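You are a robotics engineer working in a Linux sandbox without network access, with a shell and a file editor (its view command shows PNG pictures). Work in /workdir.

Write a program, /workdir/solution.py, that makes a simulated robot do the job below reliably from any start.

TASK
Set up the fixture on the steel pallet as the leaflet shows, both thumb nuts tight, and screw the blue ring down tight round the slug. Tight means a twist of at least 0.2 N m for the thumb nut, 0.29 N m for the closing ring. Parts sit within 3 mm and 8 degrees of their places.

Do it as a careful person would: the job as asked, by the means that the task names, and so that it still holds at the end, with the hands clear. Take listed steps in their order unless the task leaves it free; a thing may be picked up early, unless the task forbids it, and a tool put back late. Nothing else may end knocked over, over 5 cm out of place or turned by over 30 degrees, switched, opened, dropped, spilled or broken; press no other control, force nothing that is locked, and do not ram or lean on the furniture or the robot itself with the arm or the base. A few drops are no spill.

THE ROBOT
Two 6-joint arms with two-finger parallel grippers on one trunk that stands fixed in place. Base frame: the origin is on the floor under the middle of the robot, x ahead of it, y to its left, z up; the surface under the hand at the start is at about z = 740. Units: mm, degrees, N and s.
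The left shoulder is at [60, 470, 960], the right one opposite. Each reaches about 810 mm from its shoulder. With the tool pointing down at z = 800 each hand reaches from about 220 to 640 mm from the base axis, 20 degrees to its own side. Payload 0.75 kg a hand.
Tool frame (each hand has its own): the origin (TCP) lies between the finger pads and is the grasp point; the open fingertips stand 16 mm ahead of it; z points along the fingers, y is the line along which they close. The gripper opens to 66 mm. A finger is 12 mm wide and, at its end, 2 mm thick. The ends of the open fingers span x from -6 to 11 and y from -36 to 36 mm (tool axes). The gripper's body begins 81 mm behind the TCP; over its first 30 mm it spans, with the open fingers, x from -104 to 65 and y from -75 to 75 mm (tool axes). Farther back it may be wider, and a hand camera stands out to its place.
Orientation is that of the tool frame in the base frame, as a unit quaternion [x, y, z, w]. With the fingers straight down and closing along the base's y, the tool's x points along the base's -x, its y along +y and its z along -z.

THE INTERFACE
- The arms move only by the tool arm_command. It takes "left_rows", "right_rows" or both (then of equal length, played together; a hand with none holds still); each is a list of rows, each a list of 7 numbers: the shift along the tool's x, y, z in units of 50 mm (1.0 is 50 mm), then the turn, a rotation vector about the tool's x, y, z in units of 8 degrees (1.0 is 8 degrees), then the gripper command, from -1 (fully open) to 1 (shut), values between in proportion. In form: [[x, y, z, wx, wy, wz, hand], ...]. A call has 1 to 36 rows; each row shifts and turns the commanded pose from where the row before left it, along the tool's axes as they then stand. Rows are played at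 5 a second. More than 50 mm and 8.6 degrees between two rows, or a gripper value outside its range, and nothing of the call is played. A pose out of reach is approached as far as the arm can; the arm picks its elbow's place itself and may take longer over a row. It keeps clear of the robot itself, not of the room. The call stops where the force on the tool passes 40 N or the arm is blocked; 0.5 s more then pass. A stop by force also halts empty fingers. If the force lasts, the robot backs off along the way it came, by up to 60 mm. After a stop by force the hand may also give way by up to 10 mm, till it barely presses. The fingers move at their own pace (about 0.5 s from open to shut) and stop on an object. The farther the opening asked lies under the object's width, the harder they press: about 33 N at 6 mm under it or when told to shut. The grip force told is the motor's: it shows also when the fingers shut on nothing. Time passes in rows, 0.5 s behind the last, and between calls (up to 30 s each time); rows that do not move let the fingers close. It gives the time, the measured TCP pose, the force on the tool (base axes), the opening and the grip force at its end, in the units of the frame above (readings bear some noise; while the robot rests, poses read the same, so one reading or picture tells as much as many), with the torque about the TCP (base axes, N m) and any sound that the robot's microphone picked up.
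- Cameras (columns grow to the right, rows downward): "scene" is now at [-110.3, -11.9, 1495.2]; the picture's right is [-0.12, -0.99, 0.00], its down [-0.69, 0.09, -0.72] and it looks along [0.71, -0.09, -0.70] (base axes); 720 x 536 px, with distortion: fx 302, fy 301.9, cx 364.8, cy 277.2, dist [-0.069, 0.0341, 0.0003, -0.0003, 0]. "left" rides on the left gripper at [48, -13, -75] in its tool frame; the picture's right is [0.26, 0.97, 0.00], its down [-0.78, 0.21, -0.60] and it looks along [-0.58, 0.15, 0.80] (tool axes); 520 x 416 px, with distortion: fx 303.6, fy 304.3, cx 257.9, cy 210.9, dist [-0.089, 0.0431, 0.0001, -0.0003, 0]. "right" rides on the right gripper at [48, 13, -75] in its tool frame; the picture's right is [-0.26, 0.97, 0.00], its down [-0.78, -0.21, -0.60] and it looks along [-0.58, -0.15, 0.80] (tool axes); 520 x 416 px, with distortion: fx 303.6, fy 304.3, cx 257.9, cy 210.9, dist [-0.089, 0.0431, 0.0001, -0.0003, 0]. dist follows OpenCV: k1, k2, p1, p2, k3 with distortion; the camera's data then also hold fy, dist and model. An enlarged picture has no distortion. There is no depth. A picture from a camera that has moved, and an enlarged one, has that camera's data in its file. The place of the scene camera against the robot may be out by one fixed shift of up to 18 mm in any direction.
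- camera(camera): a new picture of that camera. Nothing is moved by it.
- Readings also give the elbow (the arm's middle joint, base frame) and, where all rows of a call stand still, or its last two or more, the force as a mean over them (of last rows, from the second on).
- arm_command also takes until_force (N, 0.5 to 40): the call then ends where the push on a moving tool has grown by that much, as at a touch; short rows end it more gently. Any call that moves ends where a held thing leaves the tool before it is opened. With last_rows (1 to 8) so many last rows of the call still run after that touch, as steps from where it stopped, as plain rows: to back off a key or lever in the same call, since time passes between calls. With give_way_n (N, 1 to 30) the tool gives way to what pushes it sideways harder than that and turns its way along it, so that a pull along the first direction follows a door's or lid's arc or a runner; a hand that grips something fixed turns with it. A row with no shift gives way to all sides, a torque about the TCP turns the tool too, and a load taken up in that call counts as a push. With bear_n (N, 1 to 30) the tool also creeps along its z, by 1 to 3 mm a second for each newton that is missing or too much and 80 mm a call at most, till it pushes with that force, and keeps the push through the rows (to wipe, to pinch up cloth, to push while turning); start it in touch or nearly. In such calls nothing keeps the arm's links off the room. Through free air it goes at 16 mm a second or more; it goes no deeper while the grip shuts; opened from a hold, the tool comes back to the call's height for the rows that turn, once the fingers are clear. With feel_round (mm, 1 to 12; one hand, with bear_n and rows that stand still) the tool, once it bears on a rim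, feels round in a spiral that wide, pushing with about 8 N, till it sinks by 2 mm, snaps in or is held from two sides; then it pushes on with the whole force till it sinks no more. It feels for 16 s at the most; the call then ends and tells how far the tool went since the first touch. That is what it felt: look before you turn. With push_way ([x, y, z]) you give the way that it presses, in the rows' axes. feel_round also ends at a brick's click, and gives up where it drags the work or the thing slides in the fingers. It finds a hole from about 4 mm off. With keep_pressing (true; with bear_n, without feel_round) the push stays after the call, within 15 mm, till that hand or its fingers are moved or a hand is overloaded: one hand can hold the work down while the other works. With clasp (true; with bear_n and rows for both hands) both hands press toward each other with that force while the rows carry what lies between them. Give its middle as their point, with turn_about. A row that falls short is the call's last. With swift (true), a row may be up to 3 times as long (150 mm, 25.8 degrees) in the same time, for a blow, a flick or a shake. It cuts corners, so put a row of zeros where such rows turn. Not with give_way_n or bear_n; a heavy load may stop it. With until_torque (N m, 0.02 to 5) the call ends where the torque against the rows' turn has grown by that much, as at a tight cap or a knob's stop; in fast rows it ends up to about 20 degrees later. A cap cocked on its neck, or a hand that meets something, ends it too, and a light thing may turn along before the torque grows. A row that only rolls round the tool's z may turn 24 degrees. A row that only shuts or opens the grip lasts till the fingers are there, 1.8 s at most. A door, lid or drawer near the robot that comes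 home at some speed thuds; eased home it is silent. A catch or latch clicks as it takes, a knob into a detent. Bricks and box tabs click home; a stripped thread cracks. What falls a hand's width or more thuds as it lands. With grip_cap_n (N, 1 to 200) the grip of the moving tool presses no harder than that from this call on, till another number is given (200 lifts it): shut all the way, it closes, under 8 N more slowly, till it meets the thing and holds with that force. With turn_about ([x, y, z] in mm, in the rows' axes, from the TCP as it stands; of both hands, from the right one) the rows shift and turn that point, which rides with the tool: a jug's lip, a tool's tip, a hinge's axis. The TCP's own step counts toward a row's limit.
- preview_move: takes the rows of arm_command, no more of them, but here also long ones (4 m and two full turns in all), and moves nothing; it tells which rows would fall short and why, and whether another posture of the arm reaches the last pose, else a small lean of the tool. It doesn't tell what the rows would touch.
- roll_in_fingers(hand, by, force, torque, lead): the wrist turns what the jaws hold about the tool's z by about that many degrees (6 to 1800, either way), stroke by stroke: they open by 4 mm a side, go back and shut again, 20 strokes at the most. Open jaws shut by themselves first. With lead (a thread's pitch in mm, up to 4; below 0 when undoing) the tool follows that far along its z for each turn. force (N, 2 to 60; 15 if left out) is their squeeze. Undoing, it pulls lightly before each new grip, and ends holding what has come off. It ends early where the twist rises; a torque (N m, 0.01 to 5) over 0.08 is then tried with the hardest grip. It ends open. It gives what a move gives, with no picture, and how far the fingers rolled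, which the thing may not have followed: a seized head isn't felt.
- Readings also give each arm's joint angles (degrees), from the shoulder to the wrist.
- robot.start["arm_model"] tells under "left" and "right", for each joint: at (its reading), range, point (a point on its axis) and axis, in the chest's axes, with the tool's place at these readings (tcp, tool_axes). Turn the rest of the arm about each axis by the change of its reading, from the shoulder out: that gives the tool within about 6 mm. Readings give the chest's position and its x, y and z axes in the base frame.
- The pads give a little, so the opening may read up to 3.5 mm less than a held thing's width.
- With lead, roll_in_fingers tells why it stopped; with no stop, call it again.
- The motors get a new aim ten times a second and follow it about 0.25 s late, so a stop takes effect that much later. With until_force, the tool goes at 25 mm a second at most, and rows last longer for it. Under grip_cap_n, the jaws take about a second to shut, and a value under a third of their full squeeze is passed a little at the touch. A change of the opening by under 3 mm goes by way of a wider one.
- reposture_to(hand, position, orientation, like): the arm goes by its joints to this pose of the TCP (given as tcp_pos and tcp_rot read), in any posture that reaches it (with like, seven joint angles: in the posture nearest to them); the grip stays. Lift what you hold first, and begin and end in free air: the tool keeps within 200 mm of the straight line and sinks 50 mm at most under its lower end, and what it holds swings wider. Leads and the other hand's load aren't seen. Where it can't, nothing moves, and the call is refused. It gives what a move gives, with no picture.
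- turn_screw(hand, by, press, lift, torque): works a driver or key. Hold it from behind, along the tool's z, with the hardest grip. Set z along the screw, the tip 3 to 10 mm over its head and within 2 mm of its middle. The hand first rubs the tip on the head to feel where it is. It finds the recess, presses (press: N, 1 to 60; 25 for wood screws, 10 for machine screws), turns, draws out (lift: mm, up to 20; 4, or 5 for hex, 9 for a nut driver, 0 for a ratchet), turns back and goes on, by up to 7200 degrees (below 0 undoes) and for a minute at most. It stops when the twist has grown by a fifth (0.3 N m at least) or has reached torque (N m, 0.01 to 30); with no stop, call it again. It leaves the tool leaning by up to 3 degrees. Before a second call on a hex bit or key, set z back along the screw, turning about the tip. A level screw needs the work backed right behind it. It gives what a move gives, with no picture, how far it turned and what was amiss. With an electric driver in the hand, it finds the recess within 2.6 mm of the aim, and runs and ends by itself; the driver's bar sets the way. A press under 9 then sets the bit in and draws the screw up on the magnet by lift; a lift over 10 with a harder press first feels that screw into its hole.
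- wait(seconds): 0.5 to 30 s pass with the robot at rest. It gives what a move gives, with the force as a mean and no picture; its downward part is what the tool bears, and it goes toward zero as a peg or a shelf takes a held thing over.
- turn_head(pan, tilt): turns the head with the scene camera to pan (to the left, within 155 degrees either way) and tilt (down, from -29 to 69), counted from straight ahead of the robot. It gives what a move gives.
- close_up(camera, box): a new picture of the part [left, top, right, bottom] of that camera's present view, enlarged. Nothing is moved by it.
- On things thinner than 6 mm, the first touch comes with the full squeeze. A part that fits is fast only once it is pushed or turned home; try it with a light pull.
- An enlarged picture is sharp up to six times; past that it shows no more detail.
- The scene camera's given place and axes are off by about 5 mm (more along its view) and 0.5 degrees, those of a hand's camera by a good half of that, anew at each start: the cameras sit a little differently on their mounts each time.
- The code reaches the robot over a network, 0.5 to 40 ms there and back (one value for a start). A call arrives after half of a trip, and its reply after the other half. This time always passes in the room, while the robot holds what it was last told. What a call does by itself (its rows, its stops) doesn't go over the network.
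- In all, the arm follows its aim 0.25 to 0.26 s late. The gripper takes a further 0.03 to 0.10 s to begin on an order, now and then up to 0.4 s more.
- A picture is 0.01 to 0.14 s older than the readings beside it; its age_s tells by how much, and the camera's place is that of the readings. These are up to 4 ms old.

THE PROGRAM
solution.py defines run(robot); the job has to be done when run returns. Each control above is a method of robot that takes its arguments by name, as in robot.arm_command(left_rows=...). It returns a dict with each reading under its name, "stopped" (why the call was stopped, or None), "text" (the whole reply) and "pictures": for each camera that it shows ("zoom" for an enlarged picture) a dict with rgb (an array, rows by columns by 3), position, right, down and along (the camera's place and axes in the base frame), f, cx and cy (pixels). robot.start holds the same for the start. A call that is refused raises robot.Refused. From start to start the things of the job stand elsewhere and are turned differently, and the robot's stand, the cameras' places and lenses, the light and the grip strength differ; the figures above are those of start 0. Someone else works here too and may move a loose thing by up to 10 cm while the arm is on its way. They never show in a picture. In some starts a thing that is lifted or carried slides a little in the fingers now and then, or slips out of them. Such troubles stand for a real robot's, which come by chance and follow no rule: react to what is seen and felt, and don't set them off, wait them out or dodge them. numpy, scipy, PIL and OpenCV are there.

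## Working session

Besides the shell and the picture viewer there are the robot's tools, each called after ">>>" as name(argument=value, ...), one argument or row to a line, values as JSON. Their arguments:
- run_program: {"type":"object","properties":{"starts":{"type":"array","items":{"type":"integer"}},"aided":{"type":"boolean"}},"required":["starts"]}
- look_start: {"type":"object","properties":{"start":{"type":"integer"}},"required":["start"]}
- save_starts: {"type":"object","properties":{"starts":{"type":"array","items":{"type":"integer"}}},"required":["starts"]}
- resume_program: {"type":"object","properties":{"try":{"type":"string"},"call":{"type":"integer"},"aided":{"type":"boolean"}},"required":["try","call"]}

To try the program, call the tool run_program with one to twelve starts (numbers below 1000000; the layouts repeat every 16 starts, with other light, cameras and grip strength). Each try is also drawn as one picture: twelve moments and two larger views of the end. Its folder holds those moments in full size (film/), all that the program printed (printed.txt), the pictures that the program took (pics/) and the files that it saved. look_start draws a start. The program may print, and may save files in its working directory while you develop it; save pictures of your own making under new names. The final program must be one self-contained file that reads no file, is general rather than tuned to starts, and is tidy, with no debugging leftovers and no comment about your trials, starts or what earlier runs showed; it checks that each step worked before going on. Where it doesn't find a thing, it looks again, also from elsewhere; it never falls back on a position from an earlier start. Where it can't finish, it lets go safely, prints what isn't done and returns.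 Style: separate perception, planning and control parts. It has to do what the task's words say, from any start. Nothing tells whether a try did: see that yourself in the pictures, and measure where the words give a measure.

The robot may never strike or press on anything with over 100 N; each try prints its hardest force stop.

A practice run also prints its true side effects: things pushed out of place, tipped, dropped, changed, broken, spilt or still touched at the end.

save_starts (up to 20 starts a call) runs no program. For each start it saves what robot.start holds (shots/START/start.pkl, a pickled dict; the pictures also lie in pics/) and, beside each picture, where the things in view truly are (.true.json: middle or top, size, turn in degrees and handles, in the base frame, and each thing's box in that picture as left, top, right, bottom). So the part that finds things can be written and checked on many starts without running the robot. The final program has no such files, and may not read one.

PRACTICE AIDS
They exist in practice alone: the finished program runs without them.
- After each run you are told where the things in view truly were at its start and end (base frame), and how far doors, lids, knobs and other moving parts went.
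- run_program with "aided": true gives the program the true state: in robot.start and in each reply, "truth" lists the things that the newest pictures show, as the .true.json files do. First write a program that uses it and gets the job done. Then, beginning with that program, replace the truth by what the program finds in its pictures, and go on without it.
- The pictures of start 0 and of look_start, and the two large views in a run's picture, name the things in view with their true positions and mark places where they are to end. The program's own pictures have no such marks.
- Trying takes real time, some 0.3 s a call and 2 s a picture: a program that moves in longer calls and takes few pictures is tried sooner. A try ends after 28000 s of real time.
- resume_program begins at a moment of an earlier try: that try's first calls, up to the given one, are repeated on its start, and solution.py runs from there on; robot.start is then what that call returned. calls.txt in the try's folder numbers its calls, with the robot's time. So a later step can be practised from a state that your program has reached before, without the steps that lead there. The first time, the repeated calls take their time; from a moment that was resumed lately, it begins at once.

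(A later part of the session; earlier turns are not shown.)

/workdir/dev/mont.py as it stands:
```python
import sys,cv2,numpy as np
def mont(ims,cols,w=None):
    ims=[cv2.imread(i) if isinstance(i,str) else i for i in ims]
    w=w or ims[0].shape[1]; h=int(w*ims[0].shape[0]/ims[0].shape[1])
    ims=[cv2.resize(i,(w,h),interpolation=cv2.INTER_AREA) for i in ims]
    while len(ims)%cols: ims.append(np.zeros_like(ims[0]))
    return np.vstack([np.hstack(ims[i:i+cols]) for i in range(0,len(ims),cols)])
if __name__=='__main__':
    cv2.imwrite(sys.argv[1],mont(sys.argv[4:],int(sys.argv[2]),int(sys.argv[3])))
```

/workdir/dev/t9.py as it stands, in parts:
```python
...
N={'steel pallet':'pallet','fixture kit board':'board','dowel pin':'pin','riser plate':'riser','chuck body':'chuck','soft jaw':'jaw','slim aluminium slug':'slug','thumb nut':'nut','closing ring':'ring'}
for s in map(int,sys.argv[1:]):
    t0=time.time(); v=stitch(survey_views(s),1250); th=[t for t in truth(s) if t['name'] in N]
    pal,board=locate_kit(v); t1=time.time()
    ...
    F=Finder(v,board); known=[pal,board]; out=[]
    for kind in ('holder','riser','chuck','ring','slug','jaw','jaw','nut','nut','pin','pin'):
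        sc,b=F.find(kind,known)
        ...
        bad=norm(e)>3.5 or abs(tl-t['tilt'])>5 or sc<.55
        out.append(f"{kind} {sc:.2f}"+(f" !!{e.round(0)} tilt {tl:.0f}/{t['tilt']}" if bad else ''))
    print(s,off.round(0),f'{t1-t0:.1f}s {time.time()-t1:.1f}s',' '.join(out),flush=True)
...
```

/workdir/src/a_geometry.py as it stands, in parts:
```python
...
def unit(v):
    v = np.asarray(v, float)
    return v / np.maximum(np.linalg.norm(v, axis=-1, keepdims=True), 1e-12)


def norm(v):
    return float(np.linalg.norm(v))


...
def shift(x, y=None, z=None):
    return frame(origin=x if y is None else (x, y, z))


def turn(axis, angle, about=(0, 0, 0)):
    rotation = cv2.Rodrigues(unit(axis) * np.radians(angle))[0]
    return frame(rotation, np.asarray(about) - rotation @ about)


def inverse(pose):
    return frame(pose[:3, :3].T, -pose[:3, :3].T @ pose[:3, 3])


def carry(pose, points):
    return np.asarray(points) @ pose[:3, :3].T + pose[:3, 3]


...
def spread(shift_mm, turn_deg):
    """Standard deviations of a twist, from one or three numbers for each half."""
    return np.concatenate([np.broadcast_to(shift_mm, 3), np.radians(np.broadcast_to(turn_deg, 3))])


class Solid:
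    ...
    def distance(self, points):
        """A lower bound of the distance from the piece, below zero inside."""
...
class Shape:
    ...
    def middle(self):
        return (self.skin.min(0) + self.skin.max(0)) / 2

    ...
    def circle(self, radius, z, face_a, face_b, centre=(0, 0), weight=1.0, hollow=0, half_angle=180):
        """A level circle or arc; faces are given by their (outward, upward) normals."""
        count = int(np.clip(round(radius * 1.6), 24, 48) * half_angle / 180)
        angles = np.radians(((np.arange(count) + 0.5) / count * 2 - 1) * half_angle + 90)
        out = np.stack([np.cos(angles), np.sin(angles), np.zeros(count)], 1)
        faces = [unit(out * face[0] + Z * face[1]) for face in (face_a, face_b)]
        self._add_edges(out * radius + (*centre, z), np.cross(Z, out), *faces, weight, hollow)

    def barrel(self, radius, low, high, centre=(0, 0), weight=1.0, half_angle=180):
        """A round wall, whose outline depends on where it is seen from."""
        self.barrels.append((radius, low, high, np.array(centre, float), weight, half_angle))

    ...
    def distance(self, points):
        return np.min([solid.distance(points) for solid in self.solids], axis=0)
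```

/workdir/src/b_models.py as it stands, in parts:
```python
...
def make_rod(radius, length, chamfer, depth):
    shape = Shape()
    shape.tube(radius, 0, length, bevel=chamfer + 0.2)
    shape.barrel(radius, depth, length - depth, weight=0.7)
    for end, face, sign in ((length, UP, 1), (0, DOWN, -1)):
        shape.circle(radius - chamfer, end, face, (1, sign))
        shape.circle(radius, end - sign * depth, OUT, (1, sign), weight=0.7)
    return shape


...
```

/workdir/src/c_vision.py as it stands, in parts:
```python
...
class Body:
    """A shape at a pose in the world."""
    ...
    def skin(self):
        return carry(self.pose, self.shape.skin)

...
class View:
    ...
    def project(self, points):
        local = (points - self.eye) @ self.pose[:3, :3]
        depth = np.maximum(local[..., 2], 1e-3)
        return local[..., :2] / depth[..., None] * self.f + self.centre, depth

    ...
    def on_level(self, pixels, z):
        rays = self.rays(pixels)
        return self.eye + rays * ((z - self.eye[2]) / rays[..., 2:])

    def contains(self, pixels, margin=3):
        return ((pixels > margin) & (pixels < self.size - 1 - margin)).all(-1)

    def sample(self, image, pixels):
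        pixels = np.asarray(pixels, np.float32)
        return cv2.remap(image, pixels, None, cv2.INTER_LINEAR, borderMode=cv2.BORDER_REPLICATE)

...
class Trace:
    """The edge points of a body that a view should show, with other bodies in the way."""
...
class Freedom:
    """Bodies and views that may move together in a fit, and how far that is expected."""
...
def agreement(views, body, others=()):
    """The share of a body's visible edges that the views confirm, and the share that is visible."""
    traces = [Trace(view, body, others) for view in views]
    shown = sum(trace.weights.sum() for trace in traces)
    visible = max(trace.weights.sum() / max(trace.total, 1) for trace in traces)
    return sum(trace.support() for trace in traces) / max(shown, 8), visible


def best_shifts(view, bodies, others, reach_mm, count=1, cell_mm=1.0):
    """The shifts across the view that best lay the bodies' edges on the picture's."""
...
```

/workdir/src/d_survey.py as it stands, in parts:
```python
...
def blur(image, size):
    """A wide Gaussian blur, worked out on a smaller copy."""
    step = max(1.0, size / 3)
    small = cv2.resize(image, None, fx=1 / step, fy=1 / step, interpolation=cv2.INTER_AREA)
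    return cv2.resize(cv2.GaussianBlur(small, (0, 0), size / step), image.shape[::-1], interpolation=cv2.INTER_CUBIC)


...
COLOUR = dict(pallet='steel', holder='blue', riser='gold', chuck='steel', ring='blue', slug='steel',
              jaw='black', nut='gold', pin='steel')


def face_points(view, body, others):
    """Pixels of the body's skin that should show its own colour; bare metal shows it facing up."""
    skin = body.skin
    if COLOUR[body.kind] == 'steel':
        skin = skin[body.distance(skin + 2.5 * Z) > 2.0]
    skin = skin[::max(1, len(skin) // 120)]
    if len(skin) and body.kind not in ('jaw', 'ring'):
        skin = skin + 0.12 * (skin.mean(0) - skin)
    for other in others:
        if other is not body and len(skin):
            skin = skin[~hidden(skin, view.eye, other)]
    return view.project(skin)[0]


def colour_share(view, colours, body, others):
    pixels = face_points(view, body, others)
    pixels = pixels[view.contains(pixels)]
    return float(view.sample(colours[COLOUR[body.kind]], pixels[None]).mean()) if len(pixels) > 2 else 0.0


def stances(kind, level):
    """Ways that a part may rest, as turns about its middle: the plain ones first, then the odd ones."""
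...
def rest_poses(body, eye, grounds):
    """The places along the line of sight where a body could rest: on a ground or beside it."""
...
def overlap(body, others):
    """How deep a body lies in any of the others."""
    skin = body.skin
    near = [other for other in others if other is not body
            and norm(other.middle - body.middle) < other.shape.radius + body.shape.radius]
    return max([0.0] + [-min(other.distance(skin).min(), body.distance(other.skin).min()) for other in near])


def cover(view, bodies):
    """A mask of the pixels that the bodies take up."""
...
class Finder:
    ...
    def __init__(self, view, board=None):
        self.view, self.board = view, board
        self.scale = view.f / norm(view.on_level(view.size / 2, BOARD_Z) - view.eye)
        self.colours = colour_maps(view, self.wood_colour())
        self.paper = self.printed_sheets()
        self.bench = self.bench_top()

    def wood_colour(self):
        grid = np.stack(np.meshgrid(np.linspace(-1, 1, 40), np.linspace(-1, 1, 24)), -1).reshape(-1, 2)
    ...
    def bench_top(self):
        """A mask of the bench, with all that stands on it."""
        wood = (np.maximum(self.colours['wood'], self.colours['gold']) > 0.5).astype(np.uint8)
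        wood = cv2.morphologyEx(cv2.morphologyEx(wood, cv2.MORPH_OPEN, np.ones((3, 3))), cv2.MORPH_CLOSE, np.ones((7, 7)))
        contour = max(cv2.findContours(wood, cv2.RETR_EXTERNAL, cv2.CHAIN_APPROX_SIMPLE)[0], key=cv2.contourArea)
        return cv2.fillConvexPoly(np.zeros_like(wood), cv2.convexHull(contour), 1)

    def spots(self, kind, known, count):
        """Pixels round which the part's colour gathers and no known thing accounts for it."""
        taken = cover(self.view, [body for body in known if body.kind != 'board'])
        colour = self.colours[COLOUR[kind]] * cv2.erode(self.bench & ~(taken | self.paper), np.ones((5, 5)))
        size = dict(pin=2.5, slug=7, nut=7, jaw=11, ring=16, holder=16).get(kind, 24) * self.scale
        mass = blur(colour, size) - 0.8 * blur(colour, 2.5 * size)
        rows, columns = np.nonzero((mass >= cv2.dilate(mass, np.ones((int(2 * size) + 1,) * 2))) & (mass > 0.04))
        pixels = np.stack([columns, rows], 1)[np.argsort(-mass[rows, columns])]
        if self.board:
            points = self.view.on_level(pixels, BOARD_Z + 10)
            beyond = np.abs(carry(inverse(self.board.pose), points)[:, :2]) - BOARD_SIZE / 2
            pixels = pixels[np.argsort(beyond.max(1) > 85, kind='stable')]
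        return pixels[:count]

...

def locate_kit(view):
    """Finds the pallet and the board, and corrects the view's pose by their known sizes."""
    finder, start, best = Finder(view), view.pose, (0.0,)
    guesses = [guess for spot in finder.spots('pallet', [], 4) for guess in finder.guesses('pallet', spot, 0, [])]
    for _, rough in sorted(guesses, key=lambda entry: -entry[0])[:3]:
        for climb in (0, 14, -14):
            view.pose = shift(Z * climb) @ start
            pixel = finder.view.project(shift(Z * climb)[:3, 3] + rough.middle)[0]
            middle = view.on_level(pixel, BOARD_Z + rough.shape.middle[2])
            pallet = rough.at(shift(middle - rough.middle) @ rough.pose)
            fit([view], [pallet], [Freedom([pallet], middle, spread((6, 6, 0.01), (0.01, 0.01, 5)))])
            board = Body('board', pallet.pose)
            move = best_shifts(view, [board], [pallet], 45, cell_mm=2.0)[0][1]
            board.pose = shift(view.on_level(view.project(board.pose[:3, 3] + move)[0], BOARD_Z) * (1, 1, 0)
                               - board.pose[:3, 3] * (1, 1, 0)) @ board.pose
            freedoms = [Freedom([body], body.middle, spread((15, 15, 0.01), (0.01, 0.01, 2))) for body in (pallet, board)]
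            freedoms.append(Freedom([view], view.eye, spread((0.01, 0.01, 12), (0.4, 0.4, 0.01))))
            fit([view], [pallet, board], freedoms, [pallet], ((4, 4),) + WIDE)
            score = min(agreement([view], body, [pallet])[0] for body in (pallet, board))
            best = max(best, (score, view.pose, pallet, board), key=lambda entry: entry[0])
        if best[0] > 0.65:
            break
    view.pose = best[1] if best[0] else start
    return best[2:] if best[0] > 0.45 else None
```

View /workdir/v/a.png

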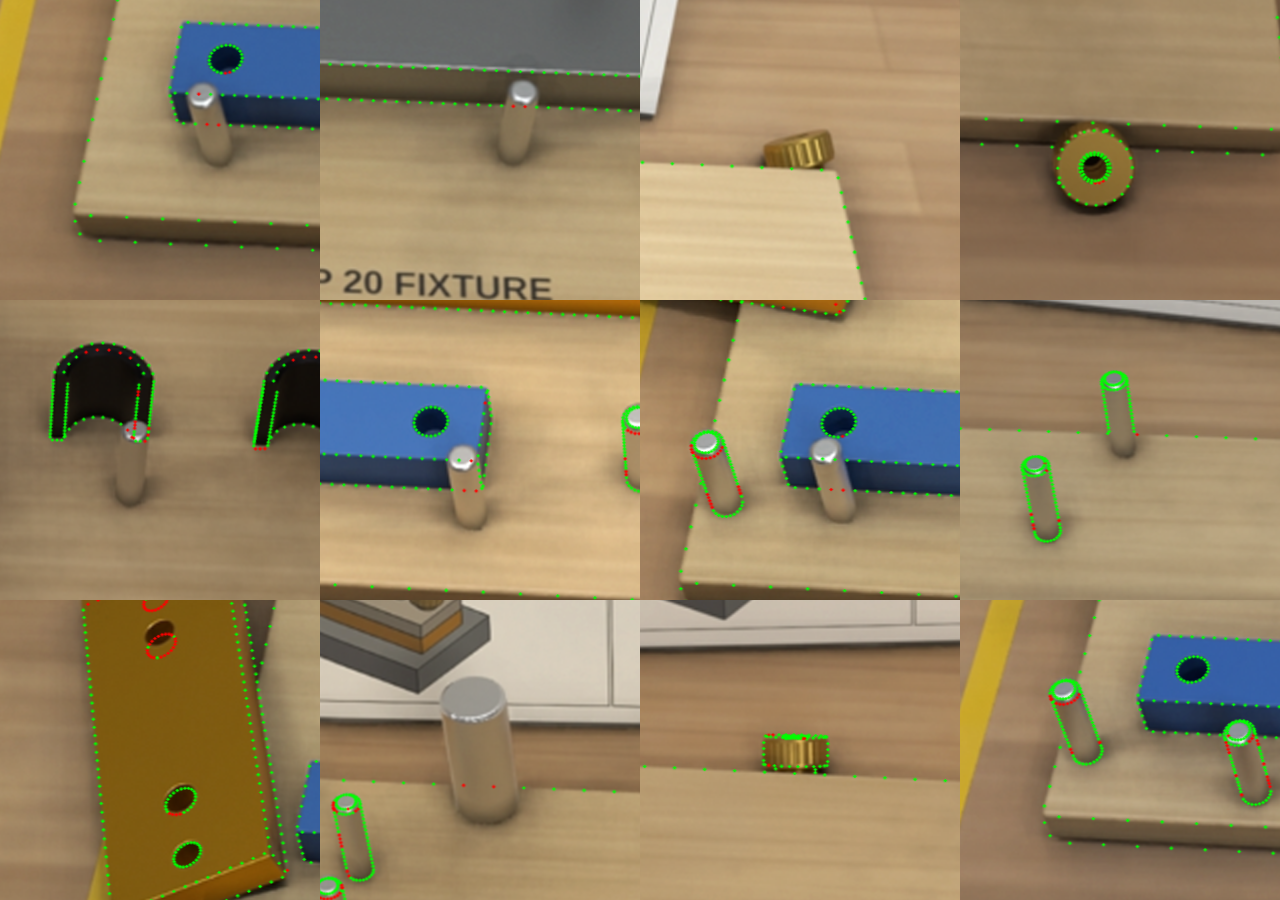

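```bash
cd /workdir && python3 - <<'EOF'
p='src/d_survey.py'; s=open(p).read()
old=s[s.index("    def spots(self"):s.index("def locate_kit")]
new='''    def off_board(self, points):
        if not self.board:
            return np.zeros(len(points))
        return (np.abs(carry(inverse(self.board.pose), points)[:, :2]) - BOARD_SIZE / 2).max(1).clip(0)

    def spots(self, kind, known, count=5):
        """Points round which the part's colour gathers and no known thing accounts for it."""
        taken = cover(self.view, [body for body in known if body.kind != 'board'])
        colour = self.colours[COLOUR[kind]] * cv2.erode(self.bench & ~(taken | self.paper), np.ones((5, 5)))
        size = dict(nut=7, jaw=11, ring=16, holder=16).get(kind, 24) * self.scale
        mass = blur(colour, size) - 0.8 * blur(colour, 2.5 * size)
        rows, columns = np.nonzero((mass >= cv2.dilate(mass, np.ones((int(2 * size) + 1,) * 2))) & (mass > 0.04))
        points = self.view.on_level(np.stack([columns, rows], 1), BOARD_Z + 10)
        return points[np.argsort(-mass[rows, columns] / (1 + (self.off_board(points) / 70) ** 2))][:count]

    def grid(self, step):
        """Points all over the bench near the board. Polished rods mirror the wood and make no spots."""
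        half = BOARD_SIZE / 2 + 110
        xy = np.stack(np.meshgrid(*(np.arange(-h, h + step / 2, step) for h in half)), -1).reshape(-1, 2)
        points = carry(self.board.pose, np.c_[xy, np.full(len(xy), 10.0)])
        return points[self.view.contains(self.view.project(points)[0], 10)]

    def credit(self, body, known):
        """How believable a pose is by its colour and its place, from 0 to 1."""
        foot = self.view.project(body.middle * (1, 1, 0) + Z * body.skin[:, 2].min())[0][None, None]
        if self.view.sample(self.paper, foot).any() or overlap(body, known) > 12:
            return 0.0
        colour = colour_share(self.view, self.colours, body, known)
        far = self.off_board(body.middle[None])[0]
        return min(1.0, 0.45 + 0.8 * colour) * (1 - 0.25 * np.clip((far - 45) / 40, 0, 1))

    def guesses(self, kind, level, known):
        """Rough poses of a part, the likeliest first."""
        view, shape, rod = self.view, SHAPES[kind], kind in ('pin', 'slug')
        points, reach = (self.grid(90), 52) if rod else (self.spots(kind, known), 8 + 0.4 * shape.radius)
        result = []
        for point, stance in itertools.product(points, stances(kind, level)):
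            body, way = Body(kind, shift(point) @ stance @ shift(-shape.middle)), unit(point - view.eye)
            body.pose = shift(way / way[2] * (BOARD_Z - 10 * (level > 0) - body.skin[:, 2].min())) @ body.pose
            cell = 0.9 + shape.radius / 70
            for score, move in best_shifts(view, [body], [], reach, 5 if rod and not level else 2, cell):
                move = move - way * move[2] / way[2]
                result.append((score, body.at(shift(move) @ body.pose)))
        result = sorted(result, key=lambda entry: -entry[0])[:120]
        result = sorted([(score * self.credit(body, known), body) for score, body in result], key=lambda entry: -entry[0])
        chosen = []
        for score, body in result:
            if score and sum(norm(body.middle - other.middle) < 15 for other in chosen) < (6 if level else 2):
                chosen.append(body)
        return chosen[:12]

    def refine(self, rough, level, known):
        """Fits a rough pose, keeping the part on its ground; gives the best score and body."""
        view, best = self.view, (0.0, rough)
        grounds = [body for body in known if body.kind in ('board', 'holder', 'pallet')]
        tilt = 0.05 if level == 0 else 10
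        for pose in rest_poses(rough, view.eye, grounds):
            body = rough.at(pose)
            for rounds in (WIDE[:3], FINE):
                fit([view], [body], [Freedom([body], body.middle, spread((6, 6, 0.1), (tilt, tilt, 8)))], known, rounds)
                body.pose = min(rest_poses(body, view.eye, grounds), key=lambda p: gap(p, body.pose)[0])
            share, visible = agreement([view], body, known)
            score = share * (0.5 + 0.5 * visible) * self.credit(body, known) * (overlap(body, known) < 3.5)
            best = max(best, (score - 0.03 * level, body), key=lambda entry: entry[0])
        return best

    def polish(self, best, level, known):
        """Tries the fit again from poses round the best one."""
        for axis, angle in itertools.product((X, Y, Z), (-1, 1)):
            body = best[1]
            rough = body.at(turn(body.pose[:3, :3] @ axis, angle * 250 / body.shape.radius, body.middle) @ body.pose)
            best = max(best, self.refine(rough, level, known), key=lambda entry: entry[0])
        return best

    def find(self, kind, known):
        """The likeliest pose of a part of this kind that is not among the known things, with its score."""
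        best, sure = (0.0, None), CLEAR_SCORE[kind]
        for level in range(3):
            found = (0.0, None)
            for rough in self.guesses(kind, level, known):
                found = max(found, self.refine(rough, level, known), key=lambda entry: entry[0])
                if found[0] > sure + 0.06:
                    break
            if level and found[0] > max(0.3, best[0] - 0.15):
                found = self.polish(found, level, known)
            best = max(best, found, key=lambda entry: entry[0])
            if best[0] > sure:
                break
        return best


'''
s=s.replace(old,new)
s=s.replace("""    guesses = [guess for spot in finder.spots('pallet', [], 4) for guess in finder.guesses('pallet', spot, 0, [])]
    for _, rough in sorted(guesses, key=lambda entry: -entry[0])[:3]:
""","""    for rough in finder.guesses('pallet', 0, [])[:4]:
""")
s=s.replace("""              jaw='black', nut='gold', pin='steel')
""","""              jaw='black', nut='gold', pin='steel')
CLEAR_SCORE = dict(holder=0.7, riser=0.75, chuck=0.7, ring=0.66, slug=0.6, jaw=0.65, nut=0.7, pin=0.6)
""")
s=s.replace("return np.isfinite","return np.isfinite")
s=s.replace("""        skin = skin[body.distance(skin + 2.5 * Z) > 2.0]
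""","""        skin = skin[body.distance(skin + 2.5 * Z) > 2.2]
""")
open(p,'w').write(s)
EOF
cd dev; export OMP_NUM_THREADS=1 OPENBLAS_NUM_THREADS=1; (python3 t9.py 0 1 2 3 4 5 6 7 > /tmp/o1 2>&1 &  python3 t9.py 8 9 10 11 12 13 14 15 > /tmp/o2 2>&1; wait); cat /tmp/o1 /tmp/o2
```

```text
0 [-9.  8. -1.] 2.1s 12.3s hold 0.88 riser 0.88 chuck 0.74 ring 0.74 slug 0.64 jaw 0.77 jaw 0.66 nut 0.76 nut 0.74 pin 0.66 pin 0.68
1 [-4.  6. -1.] 1.8s 7.7s hold 0.97 riser 0.94 chuck 0.85 ring 0.74 slug 0.67 jaw 0.86 jaw 0.83 nut 0.79 nut 0.78 pin 0.81 pin 0.69
2 [ 2.  0. -1.] 1.6s 11.1s hold 0.96 riser 0.92 chuck 0.81 ring 0.69 slug 0.71 jaw 0.84 jaw 0.76 nut 0.72 nut 0.54 !![-2. -1.  1.] tilt 50/46 pin 0.80 pin 0.68
3 [ 5. -1. -1.] 1.9s 9.0s hold 0.97 riser 0.89 chuck 0.86 ring 0.70 slug 0.67 jaw 0.87 jaw 0.88 nut 0.76 nut 0.75 pin 0.74 pin 0.78
4 [ 2. -7. -1.] 1.8s 15.4s hold 0.94 riser 0.87 chuck 0.76 ring 0.74 slug 0.60 jaw 0.83 jaw 0.85 nut 0.79 nut 0.77 pin 0.74 pin 0.62
5 [  4. -10.  -1.] 1.9s 7.7s hold 0.98 riser 0.94 chuck 0.84 ring 0.77 slug 0.67 jaw 0.88 jaw 0.77 nut 0.80 nut 0.74 !![-1. -3. -1.] tilt 30/47 pin 0.69 pin 0.61
6 [13.  1. -1.] 1.8s 7.9s hold 0.92 riser 0.91 chuck 0.85 ring 0.74 slug 0.66 jaw 0.82 jaw 0.69 nut 0.75 nut 0.73 pin 0.69 pin 0.81
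7 [ 9.  1. -1.] 1.8s 10.9s hold 0.95 riser 0.89 chuck 0.86 ring 0.70 slug 0.79 jaw 0.82 jaw 0.71 nut 0.75 nut 0.74 pin 0.71 pin 0.62 !![ 108. -154.   21.] tilt 0/0
8 [ 8. -4. -1.] 2.0s 18.6s hold 0.93 riser 0.83 chuck 0.71 ring 0.71 slug 0.63 jaw 0.77 jaw 0.65 nut 0.74 nut 0.73 pin 0.69 pin 0.65
9 [ 3. -2. -1.] 1.6s 5.2s hold 0.96 riser 0.90 chuck 0.83 ring 0.76 slug 0.74 jaw 0.83 jaw 0.79 nut 0.82 nut 0.78 pin 0.73 pin 0.82
10 [-11.   1.  -1.] 1.7s 13.2s hold 0.96 riser 0.90 chuck 0.83 ring 0.71 slug 0.70 jaw 0.81 jaw 0.83 nut 0.77 nut 0.70 pin 0.72 pin 0.56
11 [-15.  -2.  -1.] 1.7s 5.9s hold 0.97 riser 0.94 chuck 0.81 ring 0.78 slug 0.68 jaw 0.86 jaw 0.71 nut 0.81 nut 0.79 pin 0.74 pin 0.69
12 [-8.  6. -1.] 2.2s 9.4s hold 0.93 riser 0.91 chuck 0.86 ring 0.79 slug 0.77 jaw 0.84 jaw 0.72 nut 0.81 nut 0.76 pin 0.76 pin 0.70
13 [ 4. -1. -1.] 1.7s 10.7s hold 0.95 riser 0.91 chuck 0.81 ring 0.77 slug 0.66 jaw 0.84 jaw 0.85 nut 0.77 nut 0.62 pin 0.68 pin 0.63
14 [ 4.  4. -1.] 2.0s 9.6s hold 0.96 riser 0.91 chuck 0.85 ring 0.74 slug 0.69 jaw 0.85 jaw 0.85 nut 0.72 nut 0.69 pin 0.71 pin 0.70
15 [ 9. -2. -1.] 2.0s 6.8s hold 0.94 riser 0.87 chuck 0.81 ring 0.74 slug 0.75 jaw 0.82 jaw 0.82 nut 0.78 nut 0.70 pin 0.75 pin 0.80
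```

```bash
cd /workdir && python3 - <<'EOF'
p='src/b_models.py'; s=open(p).read()
s=s.replace("""    shape.barrel(radius, depth, length - depth, weight=0.7)
""","""    shape.skin = np.vstack([shape.skin, np.outer(np.arange(6, length - 4, 7), Z)])
    shape.barrel(radius, depth, length - depth, weight=0.7)
""")
open(p,'w').write(s)
EOF
cd dev; sed -e "s/stitch(survey_views(s),1250)/stitch(survey_views(s),int(sys.argv[1]))/; s/map(int,sys.argv\[1:\])/map(int,sys.argv[2:])/; s/('holder','riser','chuck','ring','slug','jaw','jaw','nut','nut','pin','pin')/('holder','riser','chuck','ring','slug','jaw','jaw','nut','nut','pin','pin','pin','slug')/; s/ !!{e.round(0)} tilt {tl:.0f}\/{t\['tilt'\]}/!!/; /imwrite/d; /pickle.dump/d" t9.py > t10.py;  export OMP_NUM_THREADS=1 OPENBLAS_NUM_THREADS=1; (python3 t10.py 1250 0 4 5 7 8 10 13 > /tmp/o1 2>&1 &  python3 t10.py 1750 0 4 5 7 8 10 13 > /tmp/o2 2>&1; wait); cat /tmp/o1 /tmp/o2
```

```text
0 [-9.  8. -1.] 2.1s 26.5s hold 0.88 riser 0.88 chuck 0.74 ring 0.74 slug 0.64 jaw 0.77 jaw 0.66 nut 0.76 nut 0.74 pin 0.66 pin 0.68 pin 0.39!! slug 0.46!!
4 [ 2. -7. -1.] 1.9s 28.3s hold 0.94 riser 0.87 chuck 0.76 ring 0.74 slug 0.60 jaw 0.83 jaw 0.85 nut 0.79 nut 0.77 pin 0.74 pin 0.62 pin 0.40!! slug 0.50!!
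5 [  4. -10.  -1.] 1.8s 21.3s hold 0.98 riser 0.94 chuck 0.84 ring 0.77 slug 0.67 jaw 0.88 jaw 0.77 nut 0.80 nut 0.74!! pin 0.69 pin 0.61 pin 0.36!! slug 0.44!!
7 [ 9.  1. -1.] 2.2s 22.8s hold 0.95 riser 0.89 chuck 0.86 ring 0.70 slug 0.79 jaw 0.82 jaw 0.71 nut 0.75 nut 0.74 pin 0.71 pin 0.62!! pin 0.61 slug 0.38!!
8 [ 8. -4. -1.] 2.4s 37.3s hold 0.93 riser 0.83 chuck 0.71 ring 0.71 slug 0.63 jaw 0.77 jaw 0.65 nut 0.74 nut 0.73 pin 0.69 pin 0.65 pin 0.47!! slug 0.48!!
10 [-11.   1.  -1.] 2.0s 30.0s hold 0.96 riser 0.90 chuck 0.83 ring 0.71 slug 0.70 jaw 0.81 jaw 0.83 nut 0.77 nut 0.70 pin 0.72 pin 0.56 pin 0.45!! slug 0.47!!
13 [ 4. -1. -1.] 1.8s 26.6s hold 0.95 riser 0.91 chuck 0.81 ring 0.77 slug 0.66 jaw 0.84 jaw 0.85 nut 0.77 nut 0.62 pin 0.68 pin 0.58 pin 0.38!! slug 0.37!!
0 [-9.  7. -1.] 3.0s 32.1s hold 0.92 riser 0.89 chuck 0.78 ring 0.77 slug 0.67 jaw 0.75 jaw 0.64!! nut 0.74 nut 0.73 pin 0.67 pin 0.63 pin 0.41!! slug 0.35!!
4 [ 1. -7. -1.] 2.4s 25.2s hold 0.93 riser 0.89 chuck 0.77 ring 0.76 slug 0.66 jaw 0.81 jaw 0.84 nut 0.80 nut 0.76 pin 0.76 pin 0.63 pin 0.44!! slug 0.46!!
5 [  4. -10.  -1.] 2.3s 29.4s hold 0.97 riser 0.96 chuck 0.86 ring 0.79 slug 0.70 jaw 0.89 jaw 0.80 nut 0.78 nut 0.65!! pin 0.69 pin 0.61 pin 0.36!! slug 0.39!!
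7 [ 9.  1. -1.] 3.0s 32.0s hold 0.94 riser 0.92 chuck 0.88 ring 0.71 slug 0.82 jaw 0.80 jaw 0.70 nut 0.80 nut 0.76 pin 0.78 pin 0.65 pin 0.47!! slug 0.36!!
8 [ 8. -5. -1.] 3.1s 38.7s hold 0.91 riser 0.85 chuck 0.75 ring 0.73 slug 0.63 jaw 0.72 jaw 0.64 nut 0.77 nut 0.75 pin 0.66 pin 0.66 pin 0.39!! slug 0.41!!
10 [-11.   0.  -1.] 2.5s 33.8s hold 0.96 riser 0.91 chuck 0.85 ring 0.76 slug 0.76 jaw 0.84 jaw 0.79 nut 0.78 nut 0.71 pin 0.71 pin 0.57 pin 0.43!! slug 0.46!!
13 [ 4. -2. -1.] 2.1s 26.6s hold 0.93 riser 0.93 chuck 0.85 ring 0.72 slug 0.71 jaw 0.83 jaw 0.85 nut 0.75 nut 0.56!! pin 0.68 pin 0.61 pin 0.41!! slug 0.39!!
```

```bash
cd /workdir
sed -n '/^def overlap/,/^def cover/p' src/d_survey.py
```

```text
def overlap(body, others):
    """How deep a body lies in any of the others."""
    skin = body.skin
    near = [other for other in others if other is not body
            and norm(other.middle - body.middle) < other.shape.radius + body.shape.radius]
    return max([0.0] + [-min(other.distance(skin).min(), body.distance(other.skin).min()) for other in near])


def cover(view, bodies):
```

```bash
cd /workdir && python3 - <<'EOF'
p='src/d_survey.py'; s=open(p).read()
s=s.replace("""        far = self.off_board(body.middle[None])[0]
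        return min(1.0, 0.45 + 0.8 * colour) * (1 - 0.25 * np.clip((far - 45) / 40, 0, 1))
""","""        far = np.clip((self.off_board(body.middle[None])[0] - 45) / 40, 0, 1)
        pixels = Trace(self.view, body).pixels
        borrowed = self.view.sample(self.claimed, pixels[None]).mean() if len(pixels) else 0.0
        return min(1.0, 0.45 + 0.8 * colour) * (1 - 0.25 * far) * min(1.0, 1.15 - 0.7 * borrowed)
""")
s=s.replace("""        best, sure = (0.0, None), CLEAR_SCORE[kind]
""","""        best, sure = (0.0, None), CLEAR_SCORE[kind]
        self.claimed[:] = 0
        for body in known:
            for pixel in Trace(self.view, body, known).pixels:
                cv2.circle(self.claimed, tuple(pixel.round().astype(int)), round(1.5 * self.scale), 1.0, -1)
""")
s=s.replace("""        self.bench = self.bench_top()
""","""        self.bench = self.bench_top()
        self.claimed = np.zeros(view.rgb.shape[:2], np.float32)
""")
s+='''

class Terrain:
    """How high unknown things beside the board may stand, judged by their outlines in one view."""

    CELL = 5.0

    def __init__(self, finder, known):
        view, colours = finder.view, finder.colours
        strange = np.maximum(colours['wood'], colours['gold']) < 0.4
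        strange = (strange | (finder.paper > 0)) & (cv2.dilate(cover(view, known), np.ones((9, 9))) == 0)
        strange = cv2.morphologyEx(strange.astype(np.uint8), cv2.MORPH_OPEN, np.ones((3, 3)))
        gap_px = int(14 * finder.scale)
        strange = cv2.morphologyEx(strange, cv2.MORPH_CLOSE, np.ones((gap_px, 3)))
        self.corner = finder.board.middle[:2] - 480
        xy = self.corner + self.CELL * np.stack(np.meshgrid(np.arange(192), np.arange(192), indexing='ij'), -1)
        feet = view.project(np.dstack([xy, np.full(xy.shape[:2], BENCH_Z)]))[0]
        rising = view.contains(feet) & (view.sample(finder.bench | finder.paper, feet) > 0)
        self.heights = np.zeros(xy.shape[:2], np.float32)
        for height in range(0, 280, 6):
            pixels = view.project(np.dstack([xy, np.full(xy.shape[:2], BENCH_Z + height)]))[0]
            rising &= view.sample(strange, pixels) > 0
            self.heights[rising] = height + 6
        self.heights = BENCH_Z + cv2.dilate(self.heights * (self.heights > 14), np.ones((5, 5)))

    def clearance(self, points):
        cells = ((points[:, :2] - self.corner) / self.CELL).round().astype(int).clip(0, 191)
        return points[:, 2] - self.heights[cells[:, 0], cells[:, 1]]
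'''
open(p,'w').write(s)
EOF
cd dev; sed -i 's/stitch(survey_views(s),1250)/stitch(survey_views(s),1500)/' t9.py; cat >> t9.py <<'EOF'
    T=Terrain(F,known); im=cv2.applyColorMap(((T.heights-740)*2).clip(0,255).astype(np.uint8),cv2.COLORMAP_JET)
    for b in known:
        for c in ((b.skin[:,:2]-T.corner)/5).round().astype(int)[::1]: 
            if b.kind!='board' or 1: im[c[0],c[1]]=(90,90,90) if b.kind=='board' else (255,255,255)
    cv2.imwrite(f'/workdir/v/t{s}.png',im[::-1,::-1][10:150])
EOF
export OMP_NUM_THREADS=1 OPENBLAS_NUM_THREADS=1; (python3 t9.py 0 1 2 3 4 5 6 7 > /tmp/o1 2>&1 &  python3 t9.py 8 9 10 11 12 13 14 15 > /tmp/o2 2>&1; wait); cat /tmp/o1 /tmp/o2; python3 -c "
from lib import *
cv2.imwrite('/workdir/v/a.png',mont([cv2.imread(f'/workdir/v/t{s}.png') for s in range(16)],4,320))"
```

```text
0 [-9.  7. -1.] 3.2s 16.8s hold 0.90 riser 0.89 chuck 0.75 ring 0.76 slug 0.67 jaw 0.76 jaw 0.66 nut 0.76 nut 0.74 pin 0.67 pin 0.65
1 [-4.  6. -1.] 2.4s 10.7s hold 0.97 riser 0.95 chuck 0.87 ring 0.75 slug 0.75 jaw 0.87 jaw 0.83 nut 0.77 nut 0.77 pin 0.84 pin 0.68
2 [ 2. -0. -1.] 2.2s 19.0s hold 0.95 riser 0.93 chuck 0.81 ring 0.66 slug 0.71 jaw 0.83 jaw 0.76 nut 0.73 nut 0.50 !![-3. -1.  0.] tilt 47/46 pin 0.81 pin 0.79
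3 [ 5. -1. -1.] 2.5s 11.6s hold 0.96 riser 0.90 chuck 0.87 ring 0.68 slug 0.69 jaw 0.87 jaw 0.90 nut 0.81 nut 0.73 pin 0.77 pin 0.79
4 [ 1. -7. -1.] 2.5s 11.8s hold 0.93 riser 0.88 chuck 0.76 ring 0.74 slug 0.63 jaw 0.81 jaw 0.84 nut 0.78 nut 0.80 pin 0.77 pin 0.63
5 [  4. -10.  -1.] 2.3s 17.8s hold 0.98 riser 0.95 chuck 0.86 ring 0.78 slug 0.68 jaw 0.88 jaw 0.81 nut 0.80 nut 0.68 !![-1. -3. -1.] tilt 30/47 pin 0.68 pin 0.59
6 [13.  0. -1.] 2.2s 9.6s hold 0.94 riser 0.92 chuck 0.86 ring 0.73 slug 0.68 jaw 0.81 jaw 0.69 nut 0.78 nut 0.73 pin 0.69 pin 0.83
7 [ 9.  1. -1.] 2.8s 15.1s hold 0.95 riser 0.91 chuck 0.86 ring 0.73 slug 0.80 jaw 0.82 jaw 0.70 nut 0.80 nut 0.78 pin 0.66 pin 0.75
8 [ 8. -5. -1.] 2.8s 26.5s hold 0.92 riser 0.84 chuck 0.69 ring 0.71 slug 0.64 jaw 0.75 jaw 0.65 nut 0.75 nut 0.75 pin 0.67 pin 0.65
9 [ 3. -2. -1.] 2.7s 7.2s hold 0.96 riser 0.91 chuck 0.84 ring 0.78 slug 0.70 jaw 0.82 jaw 0.78 nut 0.79 nut 0.76 pin 0.77 pin 0.84
10 [-11.   0.  -1.] 2.4s 17.3s hold 0.97 riser 0.91 chuck 0.83 ring 0.74 slug 0.73 jaw 0.81 jaw 0.83 nut 0.77 nut 0.71 pin 0.72 pin 0.56
11 [-15.  -2.  -1.] 2.5s 6.8s hold 0.97 riser 0.95 chuck 0.82 ring 0.77 slug 0.73 jaw 0.86 jaw 0.74 nut 0.78 nut 0.79 pin 0.74 pin 0.76 !![ 18.   5. -19.] tilt 0/0
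12 [-8.  6. -1.] 3.4s 12.4s hold 0.94 riser 0.92 chuck 0.86 ring 0.79 slug 0.77 jaw 0.85 jaw 0.72 nut 0.77 nut 0.74 pin 0.75 pin 0.72
13 [ 4. -2. -1.] 2.2s 22.1s hold 0.94 riser 0.92 chuck 0.82 ring 0.74 slug 0.66 jaw 0.82 jaw 0.84 nut 0.76 nut 0.60 pin 0.69 pin 0.59
14 [ 4.  4. -1.] 2.7s 12.2s hold 0.95 riser 0.93 chuck 0.85 ring 0.75 slug 0.72 jaw 0.83 jaw 0.85 nut 0.77 nut 0.69 pin 0.73 pin 0.71
15 [ 9. -2. -1.] 2.9s 8.3s hold 0.94 riser 0.88 chuck 0.82 ring 0.76 slug 0.78 jaw 0.81 jaw 0.83 nut 0.77 nut 0.72 pin 0.82 pin 0.74
```

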